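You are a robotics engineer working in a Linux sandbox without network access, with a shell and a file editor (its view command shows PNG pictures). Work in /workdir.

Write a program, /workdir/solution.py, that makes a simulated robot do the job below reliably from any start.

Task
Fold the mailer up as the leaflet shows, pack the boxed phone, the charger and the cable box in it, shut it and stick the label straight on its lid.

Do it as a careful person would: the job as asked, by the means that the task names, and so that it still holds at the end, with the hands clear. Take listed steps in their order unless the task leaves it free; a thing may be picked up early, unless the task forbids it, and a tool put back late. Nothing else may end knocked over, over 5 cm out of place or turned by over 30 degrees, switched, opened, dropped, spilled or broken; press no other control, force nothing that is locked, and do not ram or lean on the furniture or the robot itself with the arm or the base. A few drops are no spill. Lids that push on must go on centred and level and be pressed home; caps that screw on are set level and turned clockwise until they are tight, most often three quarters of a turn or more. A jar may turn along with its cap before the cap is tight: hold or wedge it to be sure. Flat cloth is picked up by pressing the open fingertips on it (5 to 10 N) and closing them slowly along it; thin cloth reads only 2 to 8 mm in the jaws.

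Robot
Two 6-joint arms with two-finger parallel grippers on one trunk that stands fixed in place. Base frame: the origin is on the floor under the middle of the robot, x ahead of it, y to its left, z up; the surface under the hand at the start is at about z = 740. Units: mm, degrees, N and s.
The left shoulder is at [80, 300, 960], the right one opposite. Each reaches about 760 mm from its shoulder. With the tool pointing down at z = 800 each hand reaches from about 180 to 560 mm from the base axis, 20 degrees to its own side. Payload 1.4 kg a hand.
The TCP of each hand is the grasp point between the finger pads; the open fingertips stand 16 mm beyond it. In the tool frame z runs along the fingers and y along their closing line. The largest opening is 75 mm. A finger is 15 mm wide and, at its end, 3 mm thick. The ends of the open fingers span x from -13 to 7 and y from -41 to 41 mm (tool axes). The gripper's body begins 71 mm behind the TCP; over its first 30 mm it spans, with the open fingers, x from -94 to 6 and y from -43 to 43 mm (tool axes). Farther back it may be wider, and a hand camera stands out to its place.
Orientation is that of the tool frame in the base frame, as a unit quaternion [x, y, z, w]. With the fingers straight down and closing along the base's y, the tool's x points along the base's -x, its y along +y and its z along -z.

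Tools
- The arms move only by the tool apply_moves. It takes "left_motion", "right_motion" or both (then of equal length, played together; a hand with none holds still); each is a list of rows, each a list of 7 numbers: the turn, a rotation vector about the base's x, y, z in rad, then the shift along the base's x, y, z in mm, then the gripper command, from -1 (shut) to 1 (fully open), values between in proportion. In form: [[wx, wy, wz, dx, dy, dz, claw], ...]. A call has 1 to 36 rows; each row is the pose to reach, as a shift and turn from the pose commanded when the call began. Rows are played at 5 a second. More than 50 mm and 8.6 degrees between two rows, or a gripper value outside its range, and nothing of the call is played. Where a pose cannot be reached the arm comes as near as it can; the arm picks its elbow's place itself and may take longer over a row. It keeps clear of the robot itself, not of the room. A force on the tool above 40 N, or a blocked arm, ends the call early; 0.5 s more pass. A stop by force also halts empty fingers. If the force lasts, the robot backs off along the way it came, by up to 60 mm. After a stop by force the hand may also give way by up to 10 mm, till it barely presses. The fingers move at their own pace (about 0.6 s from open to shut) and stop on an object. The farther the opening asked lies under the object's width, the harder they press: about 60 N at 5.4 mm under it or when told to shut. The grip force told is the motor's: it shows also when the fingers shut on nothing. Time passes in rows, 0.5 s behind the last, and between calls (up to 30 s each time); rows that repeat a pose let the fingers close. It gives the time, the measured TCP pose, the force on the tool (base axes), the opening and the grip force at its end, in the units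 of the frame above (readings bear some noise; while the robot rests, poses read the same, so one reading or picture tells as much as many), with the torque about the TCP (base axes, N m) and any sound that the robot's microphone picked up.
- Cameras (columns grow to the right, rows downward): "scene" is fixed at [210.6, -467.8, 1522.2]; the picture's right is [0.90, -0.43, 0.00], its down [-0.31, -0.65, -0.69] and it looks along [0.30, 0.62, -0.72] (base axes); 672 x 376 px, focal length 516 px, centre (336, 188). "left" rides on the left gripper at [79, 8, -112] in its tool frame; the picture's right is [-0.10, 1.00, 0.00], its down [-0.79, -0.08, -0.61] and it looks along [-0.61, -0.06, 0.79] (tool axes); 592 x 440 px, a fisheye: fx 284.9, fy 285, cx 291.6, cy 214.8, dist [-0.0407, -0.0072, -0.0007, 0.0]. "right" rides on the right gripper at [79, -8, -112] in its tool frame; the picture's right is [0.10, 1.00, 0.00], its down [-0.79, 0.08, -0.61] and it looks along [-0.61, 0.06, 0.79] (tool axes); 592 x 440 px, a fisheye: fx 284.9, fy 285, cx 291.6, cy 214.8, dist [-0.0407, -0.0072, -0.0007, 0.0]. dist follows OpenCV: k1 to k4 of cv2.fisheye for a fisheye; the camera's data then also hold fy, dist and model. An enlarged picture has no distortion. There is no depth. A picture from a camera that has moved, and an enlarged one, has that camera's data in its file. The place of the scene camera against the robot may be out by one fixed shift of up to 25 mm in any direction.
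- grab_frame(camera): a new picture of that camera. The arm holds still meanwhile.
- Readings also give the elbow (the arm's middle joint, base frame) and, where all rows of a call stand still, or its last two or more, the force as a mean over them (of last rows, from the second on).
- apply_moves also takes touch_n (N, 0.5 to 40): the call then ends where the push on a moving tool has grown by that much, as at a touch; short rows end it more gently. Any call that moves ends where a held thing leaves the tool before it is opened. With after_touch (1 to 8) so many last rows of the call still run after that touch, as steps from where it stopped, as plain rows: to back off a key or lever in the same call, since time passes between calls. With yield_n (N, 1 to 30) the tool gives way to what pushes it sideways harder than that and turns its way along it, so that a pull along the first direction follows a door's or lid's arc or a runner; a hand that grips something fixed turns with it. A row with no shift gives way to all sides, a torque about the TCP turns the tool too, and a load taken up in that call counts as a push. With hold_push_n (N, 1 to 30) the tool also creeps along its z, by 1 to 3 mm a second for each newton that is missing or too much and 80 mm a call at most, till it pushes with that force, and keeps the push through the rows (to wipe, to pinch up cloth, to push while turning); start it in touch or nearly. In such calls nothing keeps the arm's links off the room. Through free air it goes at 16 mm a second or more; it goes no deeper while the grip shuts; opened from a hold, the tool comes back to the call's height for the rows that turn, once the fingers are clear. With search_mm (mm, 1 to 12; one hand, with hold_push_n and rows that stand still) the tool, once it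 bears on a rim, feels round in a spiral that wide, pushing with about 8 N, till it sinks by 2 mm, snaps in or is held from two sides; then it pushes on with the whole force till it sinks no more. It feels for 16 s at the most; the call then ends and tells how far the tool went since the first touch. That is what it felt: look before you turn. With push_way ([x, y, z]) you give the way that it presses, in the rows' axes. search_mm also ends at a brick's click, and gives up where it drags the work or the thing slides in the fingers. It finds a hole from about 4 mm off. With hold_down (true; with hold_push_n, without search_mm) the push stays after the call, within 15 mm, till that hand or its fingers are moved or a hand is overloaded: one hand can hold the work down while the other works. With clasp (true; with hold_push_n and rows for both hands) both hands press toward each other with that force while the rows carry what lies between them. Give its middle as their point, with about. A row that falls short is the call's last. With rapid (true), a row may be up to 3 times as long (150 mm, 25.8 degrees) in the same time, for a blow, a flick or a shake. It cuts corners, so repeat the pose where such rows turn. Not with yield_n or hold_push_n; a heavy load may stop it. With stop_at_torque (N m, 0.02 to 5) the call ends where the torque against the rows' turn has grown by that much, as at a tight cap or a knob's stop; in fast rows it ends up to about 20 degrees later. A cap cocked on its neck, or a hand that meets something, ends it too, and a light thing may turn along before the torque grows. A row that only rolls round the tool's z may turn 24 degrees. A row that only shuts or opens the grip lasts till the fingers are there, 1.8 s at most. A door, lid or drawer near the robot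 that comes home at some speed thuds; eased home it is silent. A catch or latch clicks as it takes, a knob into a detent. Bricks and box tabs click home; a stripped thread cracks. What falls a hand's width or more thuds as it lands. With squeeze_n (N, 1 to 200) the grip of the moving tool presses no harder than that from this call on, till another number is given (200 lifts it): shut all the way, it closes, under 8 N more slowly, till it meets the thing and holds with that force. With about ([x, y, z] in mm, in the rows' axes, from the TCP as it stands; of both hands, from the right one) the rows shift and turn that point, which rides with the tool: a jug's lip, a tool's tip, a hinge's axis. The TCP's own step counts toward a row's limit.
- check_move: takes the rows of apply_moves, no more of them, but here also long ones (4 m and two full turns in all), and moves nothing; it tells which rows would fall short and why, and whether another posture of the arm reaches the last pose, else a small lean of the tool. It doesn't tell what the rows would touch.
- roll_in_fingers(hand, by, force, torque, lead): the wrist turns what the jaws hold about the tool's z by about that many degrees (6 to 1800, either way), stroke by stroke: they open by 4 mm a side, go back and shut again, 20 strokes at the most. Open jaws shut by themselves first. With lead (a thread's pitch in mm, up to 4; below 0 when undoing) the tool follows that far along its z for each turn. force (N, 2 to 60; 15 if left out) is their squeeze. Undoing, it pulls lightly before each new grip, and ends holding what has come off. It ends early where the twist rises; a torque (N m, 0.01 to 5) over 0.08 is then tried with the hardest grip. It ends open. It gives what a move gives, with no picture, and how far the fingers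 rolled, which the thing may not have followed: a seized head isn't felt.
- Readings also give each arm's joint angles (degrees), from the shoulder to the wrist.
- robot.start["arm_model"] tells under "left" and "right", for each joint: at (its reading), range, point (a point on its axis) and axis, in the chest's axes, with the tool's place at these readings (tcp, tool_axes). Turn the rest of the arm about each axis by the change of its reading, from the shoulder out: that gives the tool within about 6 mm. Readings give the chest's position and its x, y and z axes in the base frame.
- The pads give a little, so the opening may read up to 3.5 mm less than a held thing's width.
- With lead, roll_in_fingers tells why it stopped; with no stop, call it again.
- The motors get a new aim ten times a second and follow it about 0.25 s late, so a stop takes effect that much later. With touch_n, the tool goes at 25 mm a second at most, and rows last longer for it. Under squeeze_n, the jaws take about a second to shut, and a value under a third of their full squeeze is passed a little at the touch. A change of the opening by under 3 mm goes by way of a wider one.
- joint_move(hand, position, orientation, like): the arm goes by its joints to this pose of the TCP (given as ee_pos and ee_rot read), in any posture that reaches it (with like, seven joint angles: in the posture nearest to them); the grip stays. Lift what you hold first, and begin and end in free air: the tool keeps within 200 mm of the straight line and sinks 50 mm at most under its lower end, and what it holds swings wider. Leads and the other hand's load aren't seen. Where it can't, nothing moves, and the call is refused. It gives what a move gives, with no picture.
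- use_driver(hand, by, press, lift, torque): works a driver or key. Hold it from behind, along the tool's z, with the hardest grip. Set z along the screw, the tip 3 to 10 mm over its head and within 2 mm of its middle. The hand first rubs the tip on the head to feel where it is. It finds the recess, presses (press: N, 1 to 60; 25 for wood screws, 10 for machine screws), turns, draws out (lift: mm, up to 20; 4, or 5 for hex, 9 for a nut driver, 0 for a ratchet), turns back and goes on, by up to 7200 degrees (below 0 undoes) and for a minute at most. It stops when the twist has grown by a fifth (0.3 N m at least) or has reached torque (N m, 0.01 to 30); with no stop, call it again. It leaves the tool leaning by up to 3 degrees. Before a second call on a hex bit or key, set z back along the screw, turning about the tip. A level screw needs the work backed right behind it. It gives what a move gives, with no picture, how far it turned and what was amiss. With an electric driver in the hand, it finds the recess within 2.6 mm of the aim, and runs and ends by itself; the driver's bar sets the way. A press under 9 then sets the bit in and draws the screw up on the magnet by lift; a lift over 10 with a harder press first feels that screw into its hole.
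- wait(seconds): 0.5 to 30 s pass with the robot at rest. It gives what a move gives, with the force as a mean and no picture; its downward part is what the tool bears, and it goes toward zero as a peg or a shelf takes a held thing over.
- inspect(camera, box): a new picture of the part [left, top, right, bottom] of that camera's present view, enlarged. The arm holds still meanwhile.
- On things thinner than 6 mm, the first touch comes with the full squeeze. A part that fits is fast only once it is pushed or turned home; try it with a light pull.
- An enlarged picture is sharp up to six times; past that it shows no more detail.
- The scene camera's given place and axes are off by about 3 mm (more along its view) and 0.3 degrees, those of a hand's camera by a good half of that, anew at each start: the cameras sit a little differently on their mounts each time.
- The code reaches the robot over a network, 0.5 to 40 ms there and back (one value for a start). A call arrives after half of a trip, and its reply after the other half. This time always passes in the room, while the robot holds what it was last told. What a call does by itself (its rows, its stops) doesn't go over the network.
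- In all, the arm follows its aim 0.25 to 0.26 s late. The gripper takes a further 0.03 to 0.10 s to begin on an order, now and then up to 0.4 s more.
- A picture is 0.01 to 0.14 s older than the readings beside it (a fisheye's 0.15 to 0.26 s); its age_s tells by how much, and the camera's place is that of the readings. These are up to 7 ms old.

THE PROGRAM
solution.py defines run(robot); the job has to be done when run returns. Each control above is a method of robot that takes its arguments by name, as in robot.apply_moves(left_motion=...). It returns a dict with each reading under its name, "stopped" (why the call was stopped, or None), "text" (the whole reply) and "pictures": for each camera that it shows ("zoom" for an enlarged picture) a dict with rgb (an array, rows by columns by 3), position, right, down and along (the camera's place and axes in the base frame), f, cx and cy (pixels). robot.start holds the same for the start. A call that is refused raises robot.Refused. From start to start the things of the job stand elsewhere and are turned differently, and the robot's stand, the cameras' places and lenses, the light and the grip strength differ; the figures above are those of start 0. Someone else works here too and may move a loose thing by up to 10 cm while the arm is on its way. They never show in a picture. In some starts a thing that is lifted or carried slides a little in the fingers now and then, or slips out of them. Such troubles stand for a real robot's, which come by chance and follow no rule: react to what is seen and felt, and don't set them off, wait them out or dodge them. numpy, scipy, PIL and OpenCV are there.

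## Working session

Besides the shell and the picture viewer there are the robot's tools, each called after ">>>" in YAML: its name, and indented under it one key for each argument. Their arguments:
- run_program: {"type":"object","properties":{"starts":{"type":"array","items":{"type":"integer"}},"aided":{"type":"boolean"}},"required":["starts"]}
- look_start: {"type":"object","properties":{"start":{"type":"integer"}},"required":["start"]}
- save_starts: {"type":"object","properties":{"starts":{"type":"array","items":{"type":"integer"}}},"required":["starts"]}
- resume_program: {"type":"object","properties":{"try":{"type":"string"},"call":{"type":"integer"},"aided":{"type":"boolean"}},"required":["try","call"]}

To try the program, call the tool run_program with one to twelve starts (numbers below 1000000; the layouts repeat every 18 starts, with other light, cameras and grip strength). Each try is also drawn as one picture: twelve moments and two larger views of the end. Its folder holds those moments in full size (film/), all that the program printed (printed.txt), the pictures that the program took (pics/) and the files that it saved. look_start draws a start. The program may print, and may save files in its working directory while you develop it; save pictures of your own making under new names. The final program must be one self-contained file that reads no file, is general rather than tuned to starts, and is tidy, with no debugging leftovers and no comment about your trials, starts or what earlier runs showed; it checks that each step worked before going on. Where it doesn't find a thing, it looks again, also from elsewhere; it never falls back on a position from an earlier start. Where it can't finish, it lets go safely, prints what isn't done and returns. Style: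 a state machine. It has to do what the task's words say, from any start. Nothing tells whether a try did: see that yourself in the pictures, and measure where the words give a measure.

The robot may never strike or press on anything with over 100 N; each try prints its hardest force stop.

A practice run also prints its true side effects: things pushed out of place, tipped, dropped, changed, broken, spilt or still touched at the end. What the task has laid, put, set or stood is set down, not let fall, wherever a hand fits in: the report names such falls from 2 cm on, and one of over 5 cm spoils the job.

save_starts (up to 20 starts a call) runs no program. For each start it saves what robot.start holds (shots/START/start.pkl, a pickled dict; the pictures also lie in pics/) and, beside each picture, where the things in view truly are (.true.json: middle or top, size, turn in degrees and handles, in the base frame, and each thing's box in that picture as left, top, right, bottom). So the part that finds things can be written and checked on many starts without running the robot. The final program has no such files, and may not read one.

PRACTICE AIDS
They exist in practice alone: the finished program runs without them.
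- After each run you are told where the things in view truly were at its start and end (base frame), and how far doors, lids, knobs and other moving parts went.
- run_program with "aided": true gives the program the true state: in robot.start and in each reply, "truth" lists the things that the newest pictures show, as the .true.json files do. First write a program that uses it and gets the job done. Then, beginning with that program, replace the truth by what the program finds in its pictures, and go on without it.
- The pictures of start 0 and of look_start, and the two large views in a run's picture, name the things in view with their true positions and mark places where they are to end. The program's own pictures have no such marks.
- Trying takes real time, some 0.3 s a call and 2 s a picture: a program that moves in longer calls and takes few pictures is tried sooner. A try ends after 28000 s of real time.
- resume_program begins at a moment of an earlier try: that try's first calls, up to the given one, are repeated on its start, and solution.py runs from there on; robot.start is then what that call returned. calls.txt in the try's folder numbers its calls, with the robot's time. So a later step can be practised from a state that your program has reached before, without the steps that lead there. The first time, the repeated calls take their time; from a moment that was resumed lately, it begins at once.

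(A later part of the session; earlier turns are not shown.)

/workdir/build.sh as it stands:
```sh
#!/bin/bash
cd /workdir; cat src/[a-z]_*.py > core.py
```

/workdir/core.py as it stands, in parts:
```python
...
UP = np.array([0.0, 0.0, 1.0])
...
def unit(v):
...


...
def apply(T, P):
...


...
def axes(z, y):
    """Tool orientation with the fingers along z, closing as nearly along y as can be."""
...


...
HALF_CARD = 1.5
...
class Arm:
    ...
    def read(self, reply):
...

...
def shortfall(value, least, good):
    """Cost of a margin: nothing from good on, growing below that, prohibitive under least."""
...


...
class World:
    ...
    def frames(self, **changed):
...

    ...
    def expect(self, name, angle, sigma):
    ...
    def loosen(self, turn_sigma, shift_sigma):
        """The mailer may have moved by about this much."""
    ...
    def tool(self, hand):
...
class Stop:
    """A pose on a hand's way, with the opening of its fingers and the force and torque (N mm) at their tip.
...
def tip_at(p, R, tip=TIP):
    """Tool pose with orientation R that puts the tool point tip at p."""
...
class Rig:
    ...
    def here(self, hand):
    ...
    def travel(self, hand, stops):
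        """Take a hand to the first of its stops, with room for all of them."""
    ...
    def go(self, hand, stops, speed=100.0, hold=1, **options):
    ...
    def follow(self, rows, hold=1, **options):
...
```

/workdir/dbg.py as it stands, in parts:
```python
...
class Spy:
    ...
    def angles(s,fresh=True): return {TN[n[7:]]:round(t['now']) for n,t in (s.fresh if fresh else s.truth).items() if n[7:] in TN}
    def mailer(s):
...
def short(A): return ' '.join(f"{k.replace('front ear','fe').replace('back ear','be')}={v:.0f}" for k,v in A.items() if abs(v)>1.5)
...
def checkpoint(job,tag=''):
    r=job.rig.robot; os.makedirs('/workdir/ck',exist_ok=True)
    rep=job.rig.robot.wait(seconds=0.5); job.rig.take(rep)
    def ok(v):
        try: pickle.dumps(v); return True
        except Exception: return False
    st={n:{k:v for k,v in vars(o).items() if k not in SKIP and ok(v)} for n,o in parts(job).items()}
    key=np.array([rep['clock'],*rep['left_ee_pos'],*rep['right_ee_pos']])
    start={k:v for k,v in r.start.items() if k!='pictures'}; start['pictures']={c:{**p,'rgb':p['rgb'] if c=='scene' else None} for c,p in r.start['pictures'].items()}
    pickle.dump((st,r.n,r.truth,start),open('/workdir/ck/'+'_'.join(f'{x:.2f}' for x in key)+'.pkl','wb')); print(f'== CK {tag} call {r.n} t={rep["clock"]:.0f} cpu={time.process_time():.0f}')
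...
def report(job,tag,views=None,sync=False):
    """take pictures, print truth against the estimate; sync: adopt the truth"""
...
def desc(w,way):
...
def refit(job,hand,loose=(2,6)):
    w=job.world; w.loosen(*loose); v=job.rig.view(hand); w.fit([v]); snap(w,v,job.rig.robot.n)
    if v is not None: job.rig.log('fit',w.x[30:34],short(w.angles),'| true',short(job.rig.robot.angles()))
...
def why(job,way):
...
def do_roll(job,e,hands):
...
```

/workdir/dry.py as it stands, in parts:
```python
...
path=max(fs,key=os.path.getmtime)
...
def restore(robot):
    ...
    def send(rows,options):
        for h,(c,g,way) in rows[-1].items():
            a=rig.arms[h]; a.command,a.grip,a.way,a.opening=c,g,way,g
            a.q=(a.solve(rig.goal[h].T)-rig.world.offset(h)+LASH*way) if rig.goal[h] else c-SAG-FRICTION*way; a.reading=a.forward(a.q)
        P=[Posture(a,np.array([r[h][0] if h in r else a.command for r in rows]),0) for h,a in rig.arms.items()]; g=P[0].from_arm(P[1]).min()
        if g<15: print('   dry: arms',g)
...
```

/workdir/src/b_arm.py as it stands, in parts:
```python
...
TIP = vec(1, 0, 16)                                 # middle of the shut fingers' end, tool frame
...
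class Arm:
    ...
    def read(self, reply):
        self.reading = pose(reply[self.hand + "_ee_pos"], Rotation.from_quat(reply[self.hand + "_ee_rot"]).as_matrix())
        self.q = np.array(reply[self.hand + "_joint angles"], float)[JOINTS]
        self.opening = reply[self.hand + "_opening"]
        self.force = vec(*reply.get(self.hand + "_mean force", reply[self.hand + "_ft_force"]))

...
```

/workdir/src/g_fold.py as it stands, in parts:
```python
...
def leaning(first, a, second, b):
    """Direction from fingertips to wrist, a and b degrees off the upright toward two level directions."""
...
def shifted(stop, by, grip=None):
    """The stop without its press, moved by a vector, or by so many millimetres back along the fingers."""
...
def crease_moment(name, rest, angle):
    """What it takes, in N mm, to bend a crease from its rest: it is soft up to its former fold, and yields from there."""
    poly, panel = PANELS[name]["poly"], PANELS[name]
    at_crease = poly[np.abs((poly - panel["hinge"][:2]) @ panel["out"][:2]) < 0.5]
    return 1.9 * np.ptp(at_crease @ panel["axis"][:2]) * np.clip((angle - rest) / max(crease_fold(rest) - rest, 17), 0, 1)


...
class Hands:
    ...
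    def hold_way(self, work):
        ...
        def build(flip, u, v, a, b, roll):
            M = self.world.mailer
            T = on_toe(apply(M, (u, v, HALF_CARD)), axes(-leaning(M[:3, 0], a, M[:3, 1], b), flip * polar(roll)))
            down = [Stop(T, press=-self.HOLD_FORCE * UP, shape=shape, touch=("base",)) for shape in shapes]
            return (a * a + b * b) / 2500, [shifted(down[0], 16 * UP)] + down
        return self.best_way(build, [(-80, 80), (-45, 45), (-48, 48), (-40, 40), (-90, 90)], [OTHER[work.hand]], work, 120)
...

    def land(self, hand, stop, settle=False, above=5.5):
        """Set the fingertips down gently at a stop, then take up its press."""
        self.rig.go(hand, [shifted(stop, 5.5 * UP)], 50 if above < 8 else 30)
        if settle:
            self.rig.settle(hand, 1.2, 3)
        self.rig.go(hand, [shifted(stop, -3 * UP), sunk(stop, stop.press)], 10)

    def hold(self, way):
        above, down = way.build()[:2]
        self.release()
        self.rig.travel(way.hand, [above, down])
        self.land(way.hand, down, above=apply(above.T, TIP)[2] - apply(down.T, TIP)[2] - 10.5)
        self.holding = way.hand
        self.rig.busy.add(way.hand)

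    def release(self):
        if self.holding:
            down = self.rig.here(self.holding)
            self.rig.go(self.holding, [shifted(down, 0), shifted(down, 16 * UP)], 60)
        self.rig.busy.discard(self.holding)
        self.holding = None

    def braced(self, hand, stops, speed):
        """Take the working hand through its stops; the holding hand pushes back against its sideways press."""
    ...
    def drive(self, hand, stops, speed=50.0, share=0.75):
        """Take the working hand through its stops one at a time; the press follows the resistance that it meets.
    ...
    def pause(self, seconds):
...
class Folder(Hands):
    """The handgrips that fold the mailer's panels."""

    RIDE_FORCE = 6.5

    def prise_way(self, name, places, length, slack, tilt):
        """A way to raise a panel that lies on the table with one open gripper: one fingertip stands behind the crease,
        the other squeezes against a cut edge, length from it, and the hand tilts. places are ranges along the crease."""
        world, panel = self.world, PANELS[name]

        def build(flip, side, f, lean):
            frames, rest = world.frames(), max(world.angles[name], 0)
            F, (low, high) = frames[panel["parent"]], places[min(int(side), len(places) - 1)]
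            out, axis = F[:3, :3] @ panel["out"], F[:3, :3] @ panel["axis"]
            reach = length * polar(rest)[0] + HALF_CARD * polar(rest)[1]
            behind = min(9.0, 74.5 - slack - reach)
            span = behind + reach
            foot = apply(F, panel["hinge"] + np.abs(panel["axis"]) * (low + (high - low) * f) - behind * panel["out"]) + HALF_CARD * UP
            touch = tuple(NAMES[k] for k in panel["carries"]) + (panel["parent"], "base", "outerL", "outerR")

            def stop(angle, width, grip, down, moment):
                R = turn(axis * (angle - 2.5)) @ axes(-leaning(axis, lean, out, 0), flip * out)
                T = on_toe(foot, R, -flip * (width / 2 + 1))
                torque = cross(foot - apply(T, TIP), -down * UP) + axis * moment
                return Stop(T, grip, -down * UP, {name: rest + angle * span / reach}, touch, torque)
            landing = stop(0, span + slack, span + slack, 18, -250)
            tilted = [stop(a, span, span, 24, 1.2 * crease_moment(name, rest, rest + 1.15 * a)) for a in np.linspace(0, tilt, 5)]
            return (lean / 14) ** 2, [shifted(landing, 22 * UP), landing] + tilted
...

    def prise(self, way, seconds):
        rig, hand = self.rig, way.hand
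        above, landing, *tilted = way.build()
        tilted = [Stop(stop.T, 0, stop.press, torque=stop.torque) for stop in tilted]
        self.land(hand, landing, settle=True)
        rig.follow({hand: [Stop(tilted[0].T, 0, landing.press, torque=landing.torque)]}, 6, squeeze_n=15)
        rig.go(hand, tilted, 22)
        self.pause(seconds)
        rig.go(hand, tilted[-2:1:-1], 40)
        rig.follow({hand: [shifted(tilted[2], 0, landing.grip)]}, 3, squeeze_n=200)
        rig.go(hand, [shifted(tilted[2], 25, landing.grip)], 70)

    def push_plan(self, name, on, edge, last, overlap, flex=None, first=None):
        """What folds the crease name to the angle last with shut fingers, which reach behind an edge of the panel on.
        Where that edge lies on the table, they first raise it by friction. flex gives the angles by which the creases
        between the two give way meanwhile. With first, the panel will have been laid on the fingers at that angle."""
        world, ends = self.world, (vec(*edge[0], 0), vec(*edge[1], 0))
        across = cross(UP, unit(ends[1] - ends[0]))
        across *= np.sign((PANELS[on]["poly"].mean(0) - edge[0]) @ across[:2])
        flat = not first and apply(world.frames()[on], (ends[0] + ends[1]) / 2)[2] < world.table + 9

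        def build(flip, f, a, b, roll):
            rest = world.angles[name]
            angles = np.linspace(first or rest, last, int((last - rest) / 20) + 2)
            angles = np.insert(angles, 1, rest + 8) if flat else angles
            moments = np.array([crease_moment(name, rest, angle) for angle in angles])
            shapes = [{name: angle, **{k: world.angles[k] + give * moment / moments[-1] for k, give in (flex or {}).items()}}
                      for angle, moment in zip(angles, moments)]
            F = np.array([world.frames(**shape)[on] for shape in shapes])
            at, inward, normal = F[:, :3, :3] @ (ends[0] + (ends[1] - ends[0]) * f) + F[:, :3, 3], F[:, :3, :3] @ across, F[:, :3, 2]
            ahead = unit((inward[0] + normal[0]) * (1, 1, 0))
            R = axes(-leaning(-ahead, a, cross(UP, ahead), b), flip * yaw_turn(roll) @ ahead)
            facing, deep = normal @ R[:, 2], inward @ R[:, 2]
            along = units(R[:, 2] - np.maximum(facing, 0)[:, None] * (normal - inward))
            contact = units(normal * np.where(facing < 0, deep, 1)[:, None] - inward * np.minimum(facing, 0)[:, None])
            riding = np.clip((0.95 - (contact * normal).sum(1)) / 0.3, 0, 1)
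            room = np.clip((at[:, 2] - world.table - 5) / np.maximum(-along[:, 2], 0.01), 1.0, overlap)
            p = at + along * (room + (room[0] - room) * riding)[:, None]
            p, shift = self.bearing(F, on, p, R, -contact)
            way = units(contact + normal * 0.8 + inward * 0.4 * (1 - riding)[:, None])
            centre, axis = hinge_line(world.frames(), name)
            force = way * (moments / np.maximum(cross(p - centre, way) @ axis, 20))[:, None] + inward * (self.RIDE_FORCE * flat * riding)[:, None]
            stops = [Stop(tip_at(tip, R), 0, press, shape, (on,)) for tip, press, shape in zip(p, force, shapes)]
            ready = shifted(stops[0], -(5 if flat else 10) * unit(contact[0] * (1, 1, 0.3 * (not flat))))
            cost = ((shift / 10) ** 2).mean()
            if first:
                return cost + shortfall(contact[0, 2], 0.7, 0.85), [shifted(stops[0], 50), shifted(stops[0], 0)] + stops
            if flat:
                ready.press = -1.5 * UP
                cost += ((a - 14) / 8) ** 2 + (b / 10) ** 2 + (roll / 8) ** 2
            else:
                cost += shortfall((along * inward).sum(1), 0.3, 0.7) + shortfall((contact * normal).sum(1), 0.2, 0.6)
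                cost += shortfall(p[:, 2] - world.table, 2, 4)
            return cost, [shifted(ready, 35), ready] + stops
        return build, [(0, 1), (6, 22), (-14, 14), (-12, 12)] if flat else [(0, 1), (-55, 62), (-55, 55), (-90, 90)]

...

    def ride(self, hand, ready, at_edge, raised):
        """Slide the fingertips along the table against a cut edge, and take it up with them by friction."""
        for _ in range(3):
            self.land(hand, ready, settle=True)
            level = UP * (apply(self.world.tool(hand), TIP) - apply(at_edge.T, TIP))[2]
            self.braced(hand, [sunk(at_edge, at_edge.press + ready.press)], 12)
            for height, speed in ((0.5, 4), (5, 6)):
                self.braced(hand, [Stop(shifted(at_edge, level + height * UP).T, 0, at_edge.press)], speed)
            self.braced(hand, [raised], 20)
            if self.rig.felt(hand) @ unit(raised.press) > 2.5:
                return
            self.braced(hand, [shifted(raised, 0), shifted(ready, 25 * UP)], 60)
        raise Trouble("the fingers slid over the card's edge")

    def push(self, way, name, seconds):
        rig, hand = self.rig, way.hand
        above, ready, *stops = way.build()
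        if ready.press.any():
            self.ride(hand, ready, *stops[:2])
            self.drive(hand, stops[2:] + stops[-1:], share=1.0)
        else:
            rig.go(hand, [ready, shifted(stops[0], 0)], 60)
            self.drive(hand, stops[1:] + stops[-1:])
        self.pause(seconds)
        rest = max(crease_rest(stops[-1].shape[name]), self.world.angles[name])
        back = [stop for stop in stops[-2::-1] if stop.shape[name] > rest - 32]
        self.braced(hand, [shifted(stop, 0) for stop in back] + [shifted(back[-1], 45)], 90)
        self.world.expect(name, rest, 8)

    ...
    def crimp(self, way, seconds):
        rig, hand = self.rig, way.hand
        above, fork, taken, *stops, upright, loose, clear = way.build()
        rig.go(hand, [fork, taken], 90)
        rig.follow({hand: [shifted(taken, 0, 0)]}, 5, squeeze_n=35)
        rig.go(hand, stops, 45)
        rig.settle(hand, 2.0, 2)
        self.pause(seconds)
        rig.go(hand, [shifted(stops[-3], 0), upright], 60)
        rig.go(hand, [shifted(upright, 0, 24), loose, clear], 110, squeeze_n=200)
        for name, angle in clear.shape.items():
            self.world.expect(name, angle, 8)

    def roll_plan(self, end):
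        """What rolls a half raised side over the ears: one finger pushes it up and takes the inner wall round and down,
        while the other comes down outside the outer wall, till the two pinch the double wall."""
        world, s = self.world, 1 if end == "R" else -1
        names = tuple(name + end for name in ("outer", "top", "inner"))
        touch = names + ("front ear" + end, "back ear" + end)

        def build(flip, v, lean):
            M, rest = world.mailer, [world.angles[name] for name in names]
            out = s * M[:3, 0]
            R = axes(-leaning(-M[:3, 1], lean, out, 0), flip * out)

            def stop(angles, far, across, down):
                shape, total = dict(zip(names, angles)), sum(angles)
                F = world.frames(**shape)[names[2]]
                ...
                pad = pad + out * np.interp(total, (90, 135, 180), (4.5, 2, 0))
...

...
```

```bash
cd /workdir
cp src/g_fold.py old/g_fold_054.py; python - <<'E'
import re
p='src/g_fold.py'; s=open(p).read()
# drop the friction ride
s=s[:s.index("    def roll_plan(self, end):")]
a=s.index("    def ride(self"); b=s.index("    def push(self, way")
s=s[:a]+s[b:]
s=s.replace('''        if ready.press.any():
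            self.ride(hand, ready, *stops[:2])
            self.drive(hand, stops[2:] + stops[-1:], share=1.0)
        else:
            rig.go(hand, [ready, shifted(stops[0], 0)], 60)
            self.drive(hand, stops[1:] + stops[-1:])
''','''        rig.go(hand, [ready, shifted(stops[0], 0)], 60)
        self.drive(hand, stops[1:] + stops[-1:])
''')
s=s.replace("    RIDE_FORCE = 6.5\n\n","")
s=s.replace('''        Where that edge lies on the table, they first raise it by friction. flex gives the angles by which the creases
        between the two give way meanwhile. With first, the panel will have been laid on the fingers at that angle."""''','''        flex gives the angles by which the creases between the two give way meanwhile. With first, the panel will have
        been laid on the fingers at that angle."""''')
s=s.replace("        flat = not first and apply(world.frames()[on], (ends[0] + ends[1]) / 2)[2] < world.table + 9\n","")
s=s.replace("            angles = np.insert(angles, 1, rest + 8) if flat else angles\n","")
s=s.replace(" + inward * (self.RIDE_FORCE * flat * riding)[:, None]","")
s=s.replace("-(5 if flat else 10) * unit(contact[0] * (1, 1, 0.3 * (not flat)))","-10 * unit(contact[0] * (1, 1, 0.3))")
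s=s.replace('''            if flat:
                ready.press = -1.5 * UP
                cost += ((a - 14) / 8) ** 2 + (b / 10) ** 2 + (roll / 8) ** 2
            else:
                cost += shortfall((along * inward).sum(1), 0.3, 0.7) + shortfall((contact * normal).sum(1), 0.2, 0.6)
                cost += shortfall(p[:, 2] - world.table, 2, 4)
            return cost, [shifted(ready, 35), ready] + stops
        return build, [(0, 1), (6, 22), (-14, 14), (-12, 12)] if flat else [(0, 1), (-55, 62), (-55, 55), (-90, 90)]''','''            cost += shortfall((along * inward).sum(1), 0.3, 0.7) + shortfall((contact * normal).sum(1), 0.2, 0.6)
            return cost + shortfall(p[:, 2] - world.table, 2, 4), [shifted(ready, 35), ready] + stops
        return build, [(0, 1), (-55, 62), (-55, 55), (-90, 90)]''')
s=s.replace('''    return 1.9 * np.ptp(at_crease @ panel["axis"][:2]) * np.clip''','''    strength = 1.15 if name.startswith(("top", "inner")) else 1.9
    return strength * np.ptp(at_crease @ panel["axis"][:2]) * np.clip''')
s=s.replace('''    def prise(self, way, seconds):''','''    def prise(self, way, least, squeeze, seconds):
        """The fingers close to the opening least at the most, so that the standing one cannot slide over the crease."""''')
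s=s.replace("tilted = [Stop(stop.T, 0, stop.press, torque=stop.torque) for stop in tilted]","tilted = [Stop(stop.T, least, stop.press, torque=stop.torque) for stop in tilted]")
s=s.replace("[Stop(tilted[0].T, 0, landing.press, torque=landing.torque)]}, 6, squeeze_n=15)","[Stop(tilted[0].T, least, landing.press, torque=landing.torque)]}, 6, squeeze_n=squeeze)")
s+='''    ROLL = [  # angles of the three creases, share of the lean, where the outer finger stands, press outward and down
        ((4, 42, 4), 1, 0, -2.2, -0.6), ((8, 68, 6), 1, 0, -2.8, -1.4), ((26, 68, 8), 0.6, 0, -2.6, -1.8),
        ((46, 68, 8), 0.2, 0, -2.6, -0.7), ((66, 72, 8), 0, 0, -2.6, 0.9), ((82, 80, 10), 0, 125, -2.2, 2.4),
        ((90, 92, 14), 0, 125, -1.5, 3.4), ((90, 95, 32), 0, 112, -0.8, 3), ((90, 95, 48), 0, 100, -0.6, 2.4),
        ((90, 93, 68), 0, 98, -0.3, 1.2), ((90, 90, 90), 0, 98, 0, 0)]

    def roll_plan(self, end):
        """What rolls a side whose end is off the table over the ears: one finger pushes it up and takes the inner wall
        round and down, while the other comes down outside the outer wall, till the two pinch the double wall."""
        world, s = self.world, 1 if end == "R" else -1
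        names = tuple(name + end for name in ("outer", "top", "inner"))
        touch = names + ("front ear" + end, "back ear" + end)

        def build(flip, v, forward, outward):
            M, rest = world.mailer, [world.angles[name] for name in names]
            out = s * M[:3, 0]

            def stop(angles, lean, far, across, down):
                shape, total = dict(zip(names, angles)), sum(angles)
                R, F = axes(-leaning(-M[:3, 1], forward, out, outward * lean), flip * out), world.frames(**shape)[names[2]]
                if total < 70:
                    edge = apply(F, (218.8 * s, v, -HALF_CARD))
                    pad = edge + R[:, 2] * np.clip(edge[2] - world.table - 5, 0, 18) + 4.5 * out
                else:
                    pad = apply(F, (np.interp(total, (180, 240), (188, 200)) * s, v, -HALF_CARD))
                    pad = pad + out * np.interp(total, (90, 135, 180), (3.5, 2, 0))
                grip = np.clip(far - (pad - M[:3, 3]) @ out, 0, 75)
                return Stop(tip_at(pad + out * grip / 2, R), grip, across * out - down * UP, shape, touch)
            stops = [stop(rest, 1, 0, 0, 0)] + [stop(*row) for row in self.ROLL if sum(row[0]) > sum(rest) + 10 and row[0][0] > rest[0]]
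            ready, done = shifted(stops[0], 9 * out), shifted(stops[-1], 0, 36)
            cost = (v / 30) ** 2 + ((forward - 15) / 20) ** 2 + ((outward - 28) / 10) ** 2
            return cost, [shifted(ready, 40), ready] + stops + [done, shifted(done, 62)]
        return build, [(-35, 15), (-10, 32), (10, 35)]

    def roll(self, way):
        rig, hand = self.rig, way.hand
        above, ready, first, *stops, home, loose, clear = way.build()
        rig.go(hand, [ready, first], 60)
        for stop in stops + [home]:
            self.braced(hand, [stop], 45)
        rig.follow({hand: [shifted(home, 0, 0)]}, 5, squeeze_n=30)
        rig.go(hand, [Stop(home.T, 0, -8 * UP)], 20)
        rig.go(hand, [shifted(home, 0, 0)], 20)
        rig.follow({hand: [loose]}, 3, squeeze_n=200)
        rig.go(hand, [clear], 90)
        for name, angle in home.shape.items():
            self.world.expect(name, angle, 4)
'''
s=s.replace("            self.world.expect(name, angle, 8)\n    ROLL","            self.world.expect(name, angle, 8)\n\n    ROLL")
open(p,'w').write(s)
E
./build.sh; cat > solution.py <<'E'
import sys; sys.path.insert(0,'/workdir')
from dbg import *
def run(robot):
    job,resumed=restore(robot); rig=job.rig; w=rig.world; f=job.folder; robot=rig.robot
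    for s,e,h in ((-1,'L','left'),(1,'R','right')):
      try:
        for k in range(3):
            way=f.prise_way('top'+e,[(-8,8)],63.4,5,33); print(desc(w,way)); rig.travel(way.hand,way.stops); refit(job,way.hand,(2,6)); f.prise(way,60,11,3)
            w.expect('top'+e,15,5); A=report(job,'prise',(way.hand,),sync=True)
            if w.angles['inner'+e]+w.angles['top'+e]>9: break
        else: continue
        refit(job,way.hand)
        do_roll(job,e,[h]); report(job,'roll'+e,('scene',h),sync=True); print(rig.heard)
      except Trouble as t: print(t); f.release()
      checkpoint(job,'side'+e)
E
time python dry.py 054_start10 203
```

```text
left 4.4 tip[-188. -2. 1.] az-101 tilt13 x[ 0. -1. -0.2] -> tip[-179. -2. 21.] az-24 tilt33 x[-0.1 -1. -0.2]
prise
roll L 0.4 left 0.0 tip[-225. 0. 5.] az-155 tilt31 x[ 0. -1. -0.3] -> tip[-93. -18. 81.] az-90 tilt15 x[-0. -1. -0.3] 
  hold  tip[26. 21. 4.] az-69 tilt29 x[-0.6 -0.8 -0.3]
rollL

right 106.3 tip[188. 10. 2.] az-83 tilt19 x[-0. -0.9 -0.3] -> tip[179. 10. 21.] az-147 tilt35 x[ 0.2 -0.9 -0.3]
prise
roll R 1.1 right 0.6 tip[226. 6. 6.] az-49 tilt37 x[ 0. -0.9 -0.5] -> tip[ 93. -30. 75.] az-90 tilt30 x[ 0. -0.9 -0.5] 
  hold  tip[ -1. -12. 4.] az-157 tilt28 x[-0.2 -0.9 -0.3]
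rollR

dry ok 7.583486595
real	0m7.578s
user	0m7.557s
sys	0m0.092s
```

```bash
cd /workdir && cp solution.py /tmp/keep.py && cat > solution.py <<'E'
import sys; sys.path.insert(0,'/workdir')
from dbg import *
def run(robot):
    job,resumed=restore(robot); rig=job.rig; w=rig.world; f=job.folder; robot=rig.robot
    print(short(w.angles))
    for t in (33,30,27):
      for e in 'LR':
        way=f.prise_way('top'+e,[(-8,8)],63.4,5,t); why(job,way)
E
python dry.py 054_start10 203; cp /tmp/keep.py solution.py
```

```text
front=80 back=78 lid=-18 flap=2 feR=88 beR=91 feL=93 beL=95
    left 4.4 tip[-188. -2. 1.] az-101 tilt13 x[ 0. -1. -0.2] -> tip[-179. -2. 21.] az-24 tilt33 x[-0.1 -1. -0.2]
    margin [56. 55. 55. 59. 57. 49. 42.] worst q [ 35.  43. 100.  43. 123.  32.] table 18.0 {}
    card wingL:26 wingL:14 wingL:14 wingL:13 wingL:10 wingL:6 front earL:-2
    right 106.6 tip[188. 8. 1.] az-82 tilt17 x[-0. -1. -0.3] -> tip[179. 8. 21.] az-149 tilt35 x[ 0.2 -1. -0.3]
    margin [45. 44. 44. 49. 54. 48. 41.] worst q [ 36.  38. 108.  36. 124.  35.] table 17.0 {'feeder': 16}
    card wingR:27 wingR:16 wingR:16 wingR:15 wingR:11 wingR:5 front earR:-3
    left 2.7 tip[-188. 6. 1.] az-99 tilt16 x[ 0. -1. -0.3] -> tip[-180. 6. 19.] az-31 tilt31 x[-0.1 -1. -0.2]
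    margin [55. 54. 54. 57. 57. 50. 43.] worst q [ 34.  40. 104.  37. 122.  29.] table 18.0 {}
    card wingL:26 wingL:14 wingL:14 wingL:12 wingL:9 wingL:6 front earL:2
    right 4.9 tip[188. 5. 1.] az-82 tilt17 x[-0. -1. -0.3] -> tip[180. 5. 19.] az-147 tilt32 x[ 0.1 -1. -0.3]
    margin [45. 44. 44. 48. 53. 50. 44.] worst q [ 35.  36. 111.  33. 121.  34.] table 18.0 {'feeder': 16}
    card wingR:29 wingR:17 wingR:17 wingR:17 wingR:14 front earR:8 front earR:-1
    left 1.8 tip[-188. 1. 1.] az-99 tilt15 x[ 0. -1. -0.3] -> tip[-181. 1. 18.] az-33 tilt28 x[-0.1 -1. -0.2]
    margin [54. 53. 54. 57. 59. 52. 46.] worst q [ 33.  38. 106.  34. 119.  28.] table 19.0 {}
    card wingL:28 wingL:16 wingL:16 wingL:14 wingL:12 wingL:9 wingL:5
    right 3.5 tip[188. 11. 2.] az-82 tilt18 x[-0. -1. -0.3] -> tip[181. 11. 18.] az-142 tilt30 x[ 0.1 -1. -0.3]
    margin [45. 44. 44. 47. 51. 51. 45.] worst q [ 19.  24. 131.   4.  94.  22.] table 18.0 {'feeder': 17}
    card wingR:28 wingR:16 wingR:16 wingR:15 wingR:12 wingR:8 front earR:3
dry ok 2.892079586
```

```bash
cd /workdir && sed -i 's/63.4,5,33/63.4,5,30/' solution.py && python dry.py 054_start10 203 | tail -3
```

```text
rollR

dry ok 9.418336758
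```

>>> resume_program:
  try: "054_start10"
  call: 203
  aided: true

```text
start 10: the program ran to its end; ended at 604 s after 91 calls; force stops 0; side effects: none; picture: runs/055_start10/film.png
truly, at the start (base frame, mm): mailer middle [359.0, -2.0, 741.0], turned -91.0 degrees; boxed phone middle [293.0, 288.0, 750.0], turned -84.0 degrees; mailer inside top [363.0, -2.0, 743.0], turned -91.0 degrees; charger middle [450.0, 286.0, 753.0], turned 91.0 degrees; cable box middle [505.0, 185.0, 749.0], turned 11.0 degrees; label middle [465.0, -295.0, 815.0], turned -103.0 degrees; mailer right outer wall middle [357.0, -128.0, 741.0], turned to -0.0 degrees (shut 90.0, open 0.0); mailer left inner wall middle [363.0, 190.0, 741.0], turned to 0.0 degrees (shut 90.0, open 0.0); mailer right front ear middle [272.0, -118.0, 741.0], turned to -0.0 degrees (shut 90.0, open 0.0); mailer right wall top middle [357.0, -160.0, 741.0], turned to 0.0 degrees (shut 90.0, open 0.0); mailer left wall top middle [362.0, 157.0, 741.0], turned to 0.0 degrees (shut 90.0, open 0.0); mailer front wall middle [273.0, 0.0, 741.0], turned to 0.0 degrees (shut 90.0, open 0.0); mailer right inner wall middle [356.0, -193.0, 741.0], turned to 0.0 degrees (shut 90.0, open 0.0); mailer left outer wall middle [362.0, 124.0, 741.0], turned to -0.0 degrees (shut 90.0, open 0.0); mailer left front ear middle [276.0, 118.0, 741.0], turned to -0.0 degrees (shut 90.0, open 0.0); mailer right back ear middle [443.0, -121.0, 741.0], turned to 0.0 degrees (shut 90.0, open 0.0)
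truly, at the end (base frame, mm): mailer middle [380.0, -33.0, 742.0], turned -94.0 degrees; boxed phone middle [293.0, 288.0, 750.0], turned -84.0 degrees; mailer inside top [384.0, -33.0, 743.0], turned -94.0 degrees; charger middle [450.0, 286.0, 753.0], turned 91.0 degrees; cable box middle [505.0, 185.0, 749.0], turned 11.0 degrees; label middle [465.0, -295.0, 815.0], turned -103.0 degrees; mailer left inner wall middle [388.0, 92.0, 813.0], turned to 66.6 degrees (shut 90.0, open 0.0); mailer right wall top middle [370.0, -191.0, 742.0], turned to 0.8 degrees (shut 90.0, open 0.0); mailer right outer wall middle [372.0, -158.0, 741.0], turned to -0.0 degrees (shut 90.0, open 0.0); mailer right inner wall middle [368.0, -223.0, 742.0], turned to -0.2 degrees (shut 90.0, open 0.0); mailer right front ear middle [336.0, -124.0, 774.0], turned to 87.8 degrees (shut 90.0, open 0.0); mailer left wall top middle [389.0, 107.0, 787.0], turned to 12.1 degrees (shut 90.0, open 0.0); mailer right back ear middle [414.0, -127.0, 775.0], turned to 91.4 degrees (shut 90.0, open 0.0); mailer left front ear middle [347.0, 63.0, 774.0], turned to 89.7 degrees (shut 90.0, open 0.0); mailer left outer wall middle [388.0, 84.0, 763.0], turned to 45.5 degrees (shut 90.0, open 0.0); mailer left back ear middle [426.0, 59.0, 775.0], turned to 87.7 degrees (shut 90.0, open 0.0)
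truly, parts that move: mailer right outer wall turns from 90 (shut) to 0 (open) degrees: -0 at the start, -0.1 to 0.1 on the way, -0 at the end; mailer left inner wall turns from 90 (shut) to 0 (open) degrees: 0 at the start, 0 to 125.8 on the way, 66.6 at the end; mailer right front ear turns from 90 (shut) to 0 (open) degrees: -0 at the start, -0 to 116.9 on the way, 87.8 at the end; mailer right wall top turns from 90 (shut) to 0 (open) degrees: 0 at the start, -0.1 to 0.8 on the way, 0.8 at the end; mailer left wall top turns from 90 (shut) to 0 (open) degrees: 0 at the start, -1.7 to 29.6 on the way, 12.1 at the end; mailer front wall turns from 90 (shut) to 0 (open) degrees: 0 at the start, 0 to 89.6 on the way, 79.5 at the end; mailer right inner wall turns from 90 (shut) to 0 (open) degrees: 0 at the start, -0.4 to 0.2 on the way, -0.2 at the end; mailer left outer wall turns from 90 (shut) to 0 (open) degrees: -0 at the start, -0.2 to 92.8 on the way, 45.5 at the end
left 2.6 tip[-188. -2. 1.] az-101 tilt13 x[ 0. -1. -0.2] -> tip[-180. -2. 19.] az-26 tilt30 x[-0.1 -1. -0.2]
prise #218 true: innerL=8 feL=93 beL=95 front=80 back=75 lid=-18 [374, -6, 742, -94, 0] L[-176.9   -4.6   35.9] R[289.9 -30.7 174.3]
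left 2.5 tip[-188. -2. 1.] az-102 tilt12 x[ 0. -1. -0.2] -> tip[-180. -2. 19.] az-24 tilt30 x[-0.1 -1. -0.2]
prise #229 true: innerL=13 feL=93 beL=95 front=80 back=74 lid=-18 [374, -11, 741, -94, 0] L[-176.    -1.2   36.3] R[285.1 -31.8 174.3]
roll L 0.2 left 0.0 tip[-227. 3. 5.] az-154 tilt31 x[ 0. -1. -0.3] -> tip[-93. -15. 81.] az-90 tilt15 x[-0. -1. -0.3] 
  hold  tip[45. 16. 4.] az-51 tilt24 x[ 0. -0.9 -0.3]
rollL #255 true: innerL=80 beR=91 topL=14 back=78 feL=90 feR=88 outerL=62 beL=88 front=80 [374, -11, 741, -94, 0] L[-93.1 -10.6  84.8] R[39.7 20.8 20.2]

== CK sideL call 256 t=539 cpu=6
right 4.4 tip[188. 12. 1.] az-82 tilt18 x[-0. -1. -0.3] -> tip[180. 12. 19.] az-146 tilt32 x[ 0.1 -1. -0.3]
prise #268 true: innerL=67 feR=88 topL=12 feL=90 beR=91 outerL=46 beL=88 [380, -36, 741, -93, 0] L[-92.9  -8.1  87. ] R[176.3   7.   36.4]
  mailer moved [-94.6 369.9 -16.2]
right 4.3 tip[188. 13. 2.] az-82 tilt18 x[-0. -1. -0.3] -> tip[180. 13. 19.] az-145 tilt32 x[ 0.1 -1. -0.3]
prise #280 true: innerL=67 topL=12 feR=88 beR=91 feL=90 outerL=46 beL=88 [380, -33, 741, -93, 0] L[-91.8  -2.2  88.5] R[176.5   8.4  36.4]
  mailer moved [-92.7 367.6 -15.8]
right 4.9 tip[188. 5. 1.] az-82 tilt17 x[-0. -1. -0.3] -> tip[180. 5. 19.] az-147 tilt32 x[ 0.1 -1. -0.3]
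prise #294 true: innerL=67 feR=88 topL=12 beR=91 feL=90 outerL=46 beL=88 [380, -33, 742, -94, 0] L[-90.4  -3.   89.5] R[174.8   1.7  37.2]
  mailer moved [-91.4 370.6 -15.2]
```

```bash
cd /workdir && ./lg.sh 055 204 400 'outer|top|inner' | grep -v "^fit" | cut -c1-120
```

```text
207 land L[-186 1 8 ] e[2 3 2] felt[0 0 -1] o75/0 374  -3 -95  0
211 land L[-190 -3 1] e[-2 0 2] felt[-2 1 -20] o75/0 374  -3 -95  0
212 prise L[-188 -1 1] e[-3 1 0 ] felt[-2 0 -18] o61/7 374  -1 -95  0
213 prise L[-183 -2 16] e[-3 1 -3] felt[-2 0 -18] o60/0 innerL=22 topL=11 374  -1 -95  0
215 prise L[-190 -3 8] e[-6 -1 -2 ] felt[-3 0 -19] o60/1 innerL=15 topL=3 374  -1 -95  0
216 prise L[-191 -2 12 ] e[-7 0 2] felt[1 0 0] o75/0 innerL=8 374  -5 -95  0
217 prise L[-177 -5 36] e[2 3 2] felt[0 0 -1] o75/0 innerL=8 374  -6 -94  0
221 land L[-187 -2 6] e[0 -1 0] felt[0 0 0] o75/0 innerL=8 374  -6 -94  0
222 land L[-190 -1 0] e[-2 1 2] felt[-1 0 -19] o75/0 innerL=8 374  -6 -94  0
223 prise L[-192 1 0] e[-7 3 0] felt[-1 0 -18] o60/6 innerL=10 374  -5 -94  0
224 prise L[-186 2 16] e[-5 3 -2] felt[-1 0 -18] o59/0 innerL=30 topL=11 374  -5 -94  0
226 prise L[-192 0 8] e[-8 2 -1] felt[-3 0 -19] o60/0 innerL=22 topL=3 374  -5 -94  0
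227 prise L[-192 -1 12] e[-8 1 2] felt[1 -1 0] o74/0 innerL=13 374  -9 -94  0
228 prise L[-176 -1 36] e[3 6 2] felt[0 0 -1] o74/0 innerL=13 374  -11 -94  0
236 roll L[-219 3 7] e[-1 0 2] felt[1 0 -1] innerL=13 374  -11 -94  0
237 braced L[-200 5 38] e[-7 0 2] felt[5 1 -2] innerL=37 topL=13 374  -11 -94  0
238 braced L[-164 7 45] e[1 6 4] felt[4 0 -2] innerL=63 topL=13 outerL=12 374  -11 -94  0
239 braced L[-139 9 68] e[9 8 9] felt[2 0 -2] innerL=67 topL=12 outerL=36 374  -11 -94  0
240 braced L[-113 9 80] e[12 8 9] felt[1 0 -3] innerL=65 topL=11 outerL=57 374  -11 -94  0
241 braced L[-83 9 81] e[14 8 6] felt[1 0 -2] innerL=65 topL=10 outerL=79 374  -11 -94  0
242 braced L[-86 8 69] e[13 7 4] felt[0 -1 -2] o52/0 topL=11 innerL=73 outerL=92 374  -11 -94  0
243 braced L[-85 5 51] e[8 4 -2] felt[0 -1 -1] o64/0 topL=11 innerL=99 outerL=92 374  -11 -94  0
244 braced L[-79 5 46] e[8 4 6] felt[0 0 -5] o50/0 innerL=105 topL=10 outerL=93 374  -11 -94  0
245 braced L[-79 5 45] e[4 4 15] felt[0 1 -9] o37/24 innerL=121 topL=-2 outerL=92 374  -11 -94  0
246 braced L[-86 5 44] e[1 5 21] felt[2 2 -12] o24/29 topL=11 innerL=126 outerL=90 374  -11 -94  0
247 braced L[-90 6 44] e[4 5 22] felt[1 3 -12] o20/51 topL=20 innerL=122 outerL=90 374  -11 -94  0
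248 roll L[-89 5 44] e[4 4 23 ] felt[1 3 -12] o20/27 topL=26 innerL=119 outerL=90 374  -11 -94  0
249 roll L[-90 5 44] e[3 4 22] felt[1 3 -20] o19/26 R[44 12 -1] e[2 -6 -2 ] felt[-1 1 -20] topL=28 innerL=120 outerL=90 
250 roll L[-90 5 44] e[3 5 23] felt[1 3 -12] o18/26 topL=30 innerL=120 outerL=90 374  -11 -94  0
251 roll L[-84 9 27] e[10 8 6] felt[-1 0 -2] o36/1 innerL=120 outerL=90 topL=24 374  -11 -94  0
252 roll L[-93 -10 85] e[0 5 4] felt[0 0 -1] o36/0 innerL=80 topL=14 outerL=63 374  -11 -94  0
259 land R[188 8 6] e[1 -4 -1] felt[0 0 -1] o74/0 innerL=67 topL=12 outerL=46 380  -42 -92  0
261 land R[190 10 0] e[2 -2 2] felt[1 2 -21] o74/0 innerL=67 topL=12 outerL=46 380  -42 -92  0
262 prise R[193 10 1] e[8 -2 -1 ] felt[0 1 -19] o60/2 innerL=67 topL=12 outerL=46 380  -42 -92  0
263 prise R[184 10 15] e[4 -2 -5] felt[1 0 -17] o59/0 innerL=67 topL=12 outerL=46 380  -42 -92  0
265 prise R[192 9 8] e[8 -3 -3] felt[2 0 -19] o60/0 innerL=67 topL=12 outerL=46 380  -42 -92  0
266 prise R[192 10 12] e[8 -2 1] felt[-1 0 -1] o75/0 innerL=67 topL=12 outerL=46 380  -37 -93  0
267 prise R[176 7 36] e[-2 2 2] felt[0 0 -2] o75/0 innerL=67 topL=12 outerL=46 380  -36 -93  0
271 land R[188 8 6] e[0 -5 -1] felt[0 0 0] o75/0 innerL=67 topL=12 outerL=46 380  -36 -93  0
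273 land R[189 13 1] e[1 0 2] felt[1 2 -20] o74/0 innerL=67 topL=12 outerL=46 380  -36 -93  0
274 prise R[192 12 1] e[7 -1 -1] felt[0 1 -19] o62/1 innerL=67 topL=12 outerL=46 380  -36 -93  0
275 prise R[182 10 14] e[1 -3 -5 ] felt[2 1 -17] o59/0 innerL=67 topL=12 outerL=46 379  -36 -93  0
277 prise R[189 8 7] e[6 -5 -4] felt[3 0 -18] o59/0 innerL=67 topL=12 outerL=46 379  -36 -93  0
278 prise R[193 11 13 ] e[9 -2 2] felt[-1 -1 -1] o74/0 innerL=67 topL=12 outerL=46 380  -34 -93  0
279 prise R[176 8 36] e[-2 3 2] felt[0 0 -1] o74/0 innerL=67 topL=12 outerL=46 380  -33 -93  0
283 land R[187 6 9] e[-1 0 2] felt[0 1 -2] o74/0 innerL=67 topL=12 outerL=46 380  -33 -93  0
287 land R[190 0 0] e[3 -5 1] felt[0 2 -21] o74/0 innerL=67 topL=12 outerL=46 380  -33 -93  0
288 prise R[192 0 0] e[7 -5 -1] felt[0 2 -19] o61/1 innerL=67 topL=12 outerL=46 380  -34 -93  0
289 prise R[181 0 14] e[0 -6 -5] felt[2 1 -18] o60/0 innerL=67 topL=12 outerL=46 380  -34 -93  0
291 prise R[188 -2 7] e[4 -7 -3] felt[3 1 -20] o60/0 innerL=67 topL=12 outerL=46 380  -34 -93  0
292 prise R[193 1 12] e[10 -4 2] felt[-1 0 -2] o74/0 innerL=67 topL=12 outerL=46 380  -34 -93  0
293 prise R[175 2 37] e[-4 4 3] felt[0 1 -2] o74/0 innerL=67 topL=12 outerL=46 380  -33 -94  0
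```

```bash
cd /workdir
python - <<'E'
p='src/g_fold.py'; s=open(p).read()
a=s.index("    def prise(self, way"); b=s.index("    def push_plan")
s=s[:a]+'''    def prise(self, way, least, squeeze, seconds):
        """The fingers close to the opening least at the most, so that the standing one cannot slide over the crease.
        Where they meet no edge, they land again a little farther in."""
        rig, hand = self.rig, way.hand
        stops = way.build()
        inward = unit((stops[-1].T[:3, 3] - stops[2].T[:3, 3]) * (1, 1, 0))
        for step in (0, 5, 10):
            landing, *tilted = [Stop(shifted(stop, step * inward).T, stop.grip, stop.press, torque=stop.torque) for stop in stops[1:]]
            tilted = [Stop(stop.T, least, stop.press, torque=stop.torque) for stop in tilted]
            self.land(hand, landing, settle=True)
            rig.follow({hand: [Stop(rig.here(hand).T, least, landing.press, torque=landing.torque)]}, 6, squeeze_n=squeeze)
            if rig.arms[hand].squeeze > 3:
                break
            rig.go(hand, [shifted(landing, 6 * UP, least)], 40)
        rig.go(hand, tilted, 22)
        self.pause(seconds)
        rig.go(hand, tilted[-2:1:-1], 40)
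        rig.follow({hand: [shifted(tilted[2], 0, landing.grip)]}, 3, squeeze_n=200)
        rig.go(hand, [shifted(tilted[2], 25, landing.grip)], 70)

'''+s[b:]
s=s.replace("behind = min(9.0, 74.5 - slack - reach)","behind = min(10.0, 75 - slack - reach)")
s=s.replace("self.rig.go(self.holding, [shifted(down, 0), shifted(down, 16 * UP)], 60)","self.rig.go(self.holding, [shifted(down, 0), shifted(down, 8 * UP), shifted(shifted(down, 8 * UP), 70)], 90)")
s=s.replace('''        self.rig.travel(way.hand, [above, down])
        self.land(way.hand, down, above=apply(above.T, TIP)[2] - apply(down.T, TIP)[2] - 10.5)''','''        self.rig.travel(way.hand, [above, down])
        self.rig.go(way.hand, [shifted(down, 16 * UP)], 100)
        self.land(way.hand, down)''')
s=s.replace("[shifted(down[0], 16 * UP)] + down","[shifted(shifted(down[0], 8 * UP), 70)] + down")
s=s.replace("def land(self, hand, stop, settle=False, above=5.5):","def land(self, hand, stop, settle=False):").replace("50 if above < 8 else 30","45")
s=s[:s.index("    ROLL = [")]
s+='''    # Raising a side: the angles of its three creases, the share of the hand's lean, the press outward and down.
    RAISE = [((4, 42, 4), 1, -2.2, -0.6), ((8, 68, 6), 1, -2.8, -1.2), ((26, 68, 8), 0.6, -1.8, -1.0),
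             ((46, 68, 8), 0.2, -1.6, -0.3), ((66, 72, 8), 0, -1.6, 0.8)]
    # Rolling it over: the inner fingertip's u and height, the opening, the press outward and down.
    ROLL = [(70, 72, 50, -1.5, 2), (64, 57, 56, -1.5, 3), (63, 46, 48, -1.5, 3), (63, 38, 37, -1.5, 3), (65, 28, 33, -1, 3),
            (71, 19, 27, -0.5, 2), (80, 15, 18, 0, 1), (88, 15, 10, 0, 0)]

    def roll_plan(self, end):
        """What rolls a side whose end is off the table over the ears: one finger pushes it up and takes the inner wall
        round and down, while the other comes down outside the outer wall, till the two pinch the double wall."""
        world, s = self.world, 1 if end == "R" else -1
        names = tuple(name + end for name in ("outer", "top", "inner"))
        touch = names + ("front ear" + end, "back ear" + end)

        def build(flip, v, forward, outward):
            M, rest = world.mailer, [world.angles[name] for name in names]
            out = s * M[:3, 0]

            def raising(angles, lean, across, down):
                shape, total = dict(zip(names, angles)), sum(angles)
                R, F = axes(-leaning(-M[:3, 1], forward, out, outward * lean), flip * out), world.frames(**shape)[names[2]]
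                if total < 70:
                    edge = apply(F, (218.8 * s, v, -HALF_CARD))
                    tip = edge + R[:, 2] * np.clip(edge[2] - world.table - 5, 0, 18) + 4.5 * out
                else:
                    tip = apply(F, (188 * s, v, -HALF_CARD)) + out * np.interp(total, (90, 135, 180), (3.5, 2, 0))
                return Stop(tip_at(tip, R), 0, across * out - down * UP, shape, touch)

            def rolling(u, height, grip, across, down):
                shape = dict(zip(names, (90, 90, np.degrees(np.arctan2(61 - height, 89.5 - u)))))
                T = tip_at(apply(M, (s * (u + grip / 2), v, height)), axes(-leaning(-M[:3, 1], forward, out, 0), flip * out))
                return Stop(T, grip, across * out - down * UP, shape, touch)
            stops = [raising(rest, 1, 0, 0)] + [raising(*row) for row in self.RAISE if sum(row[0]) > sum(rest) + 10 and row[0][0] > rest[0]]
            stops += [rolling(*row) for row in self.ROLL]
            ready, done = shifted(stops[0], 9 * out), shifted(stops[-1], 0, 36)
            cost = (v / 30) ** 2 + ((forward - 15) / 20) ** 2 + ((outward - 28) / 10) ** 2
            return cost, [shifted(ready, 40), ready] + stops + [done, shifted(done, 70)]
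        return build, [(-35, 15), (-10, 32), (10, 35)]

    def roll(self, way):
        rig, hand = self.rig, way.hand
        above, ready, first, *stops, loose, clear = way.build()
        rig.go(hand, [ready, first], 60)
        more = 0
        for stop in stops:
            for _ in range(4):
                self.braced(hand, [Stop(stop.T, stop.grip, stop.press - more * UP)], 45)
                lag = (apply(self.world.tool(hand), TIP) - apply(stop.T, TIP))[2] * (stop.grip > 0)
                before, more = more, np.clip(more + lag - 2, 0, 16)
                if lag < 5 or more == before:
                    break
        home = stops[-1]
        rig.follow({hand: [shifted(home, 0, 0)]}, 5, squeeze_n=25)
        rig.go(hand, [Stop(home.T, 0, -18 * UP)], 20)
        rig.go(hand, [shifted(home, 0, 0)], 20)
        rig.follow({hand: [loose]}, 3, squeeze_n=200)
        rig.go(hand, [clear], 90)
        for name in home.shape:
            self.world.expect(name, 90, 4)
'''
open(p,'w').write(s)
p='src/b_arm.py'; s=open(p).read()
s=s.replace('''        self.opening = reply[self.hand + "_opening"]
''','''        self.opening, self.squeeze = reply[self.hand + "_opening"], reply[self.hand + "_gripper_force"]
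''')
open(p,'w').write(s)
p='dbg.py'; s=open(p).read()
s=s.replace('''    w=job.world; w.loosen(*loose);''','''    w=job.world; m=job.rig.robot.mailer()
    if np.hypot(m[0]-w.x[31],m[1]-w.x[32])>12: print('  SYNC mailer',m,w.x[30:33]); w.x[30:33]=m[3],m[0],m[1]
    w.loosen(*loose);''')
open(p,'w').write(s)
E
./build.sh; sed -i "s/63.4,5,30/63.4,3,30/; s/f.prise(way,60,11,3)/f.prise(way,66,9,3)/" solution.py; sed -i 's/a.command,a.grip,a.way,a.opening=c,g,way,g/a.command,a.grip,a.way,a.opening,a.squeeze=c,g,way,g,10/' dry.py; python dry.py 054_start10 203
```

```text
left 3.1 tip[-185. -1. 1.] az-102 tilt12 x[ 0. -1. -0.2] -> tip[-179. -1. 20.] az-25 tilt30 x[-0.1 -1. -0.2]
prise
roll L 0.3 left 0.0 tip[-225. 0. 5.] az-155 tilt31 x[ 0. -1. -0.3] -> tip[-93. -20. 83.] az-90 tilt15 x[-0. -1. -0.3] 
  hold  tip[ 45. -31. 4.] az8 tilt29 x[ 0.9 -0.1 -0.5]
rollL

right 5.0 tip[185. 11. 1.] az-82 tilt18 x[-0. -1. -0.3] -> tip[179. 11. 20.] az-145 tilt32 x[ 0.1 -1. -0.3]
prise
roll R 1.0 right 0.6 tip[226. 0. 5.] az-50 tilt34 x[ 0. -0.9 -0.5] -> tip[ 93. -36. 77.] az-90 tilt27 x[ 0. -0.9 -0.5] 
  hold  tip[ 14. -36. 2.] az-177 tilt29 x[ 0.1 -1. 0. ]
rollR

dry ok 7.360008566
```

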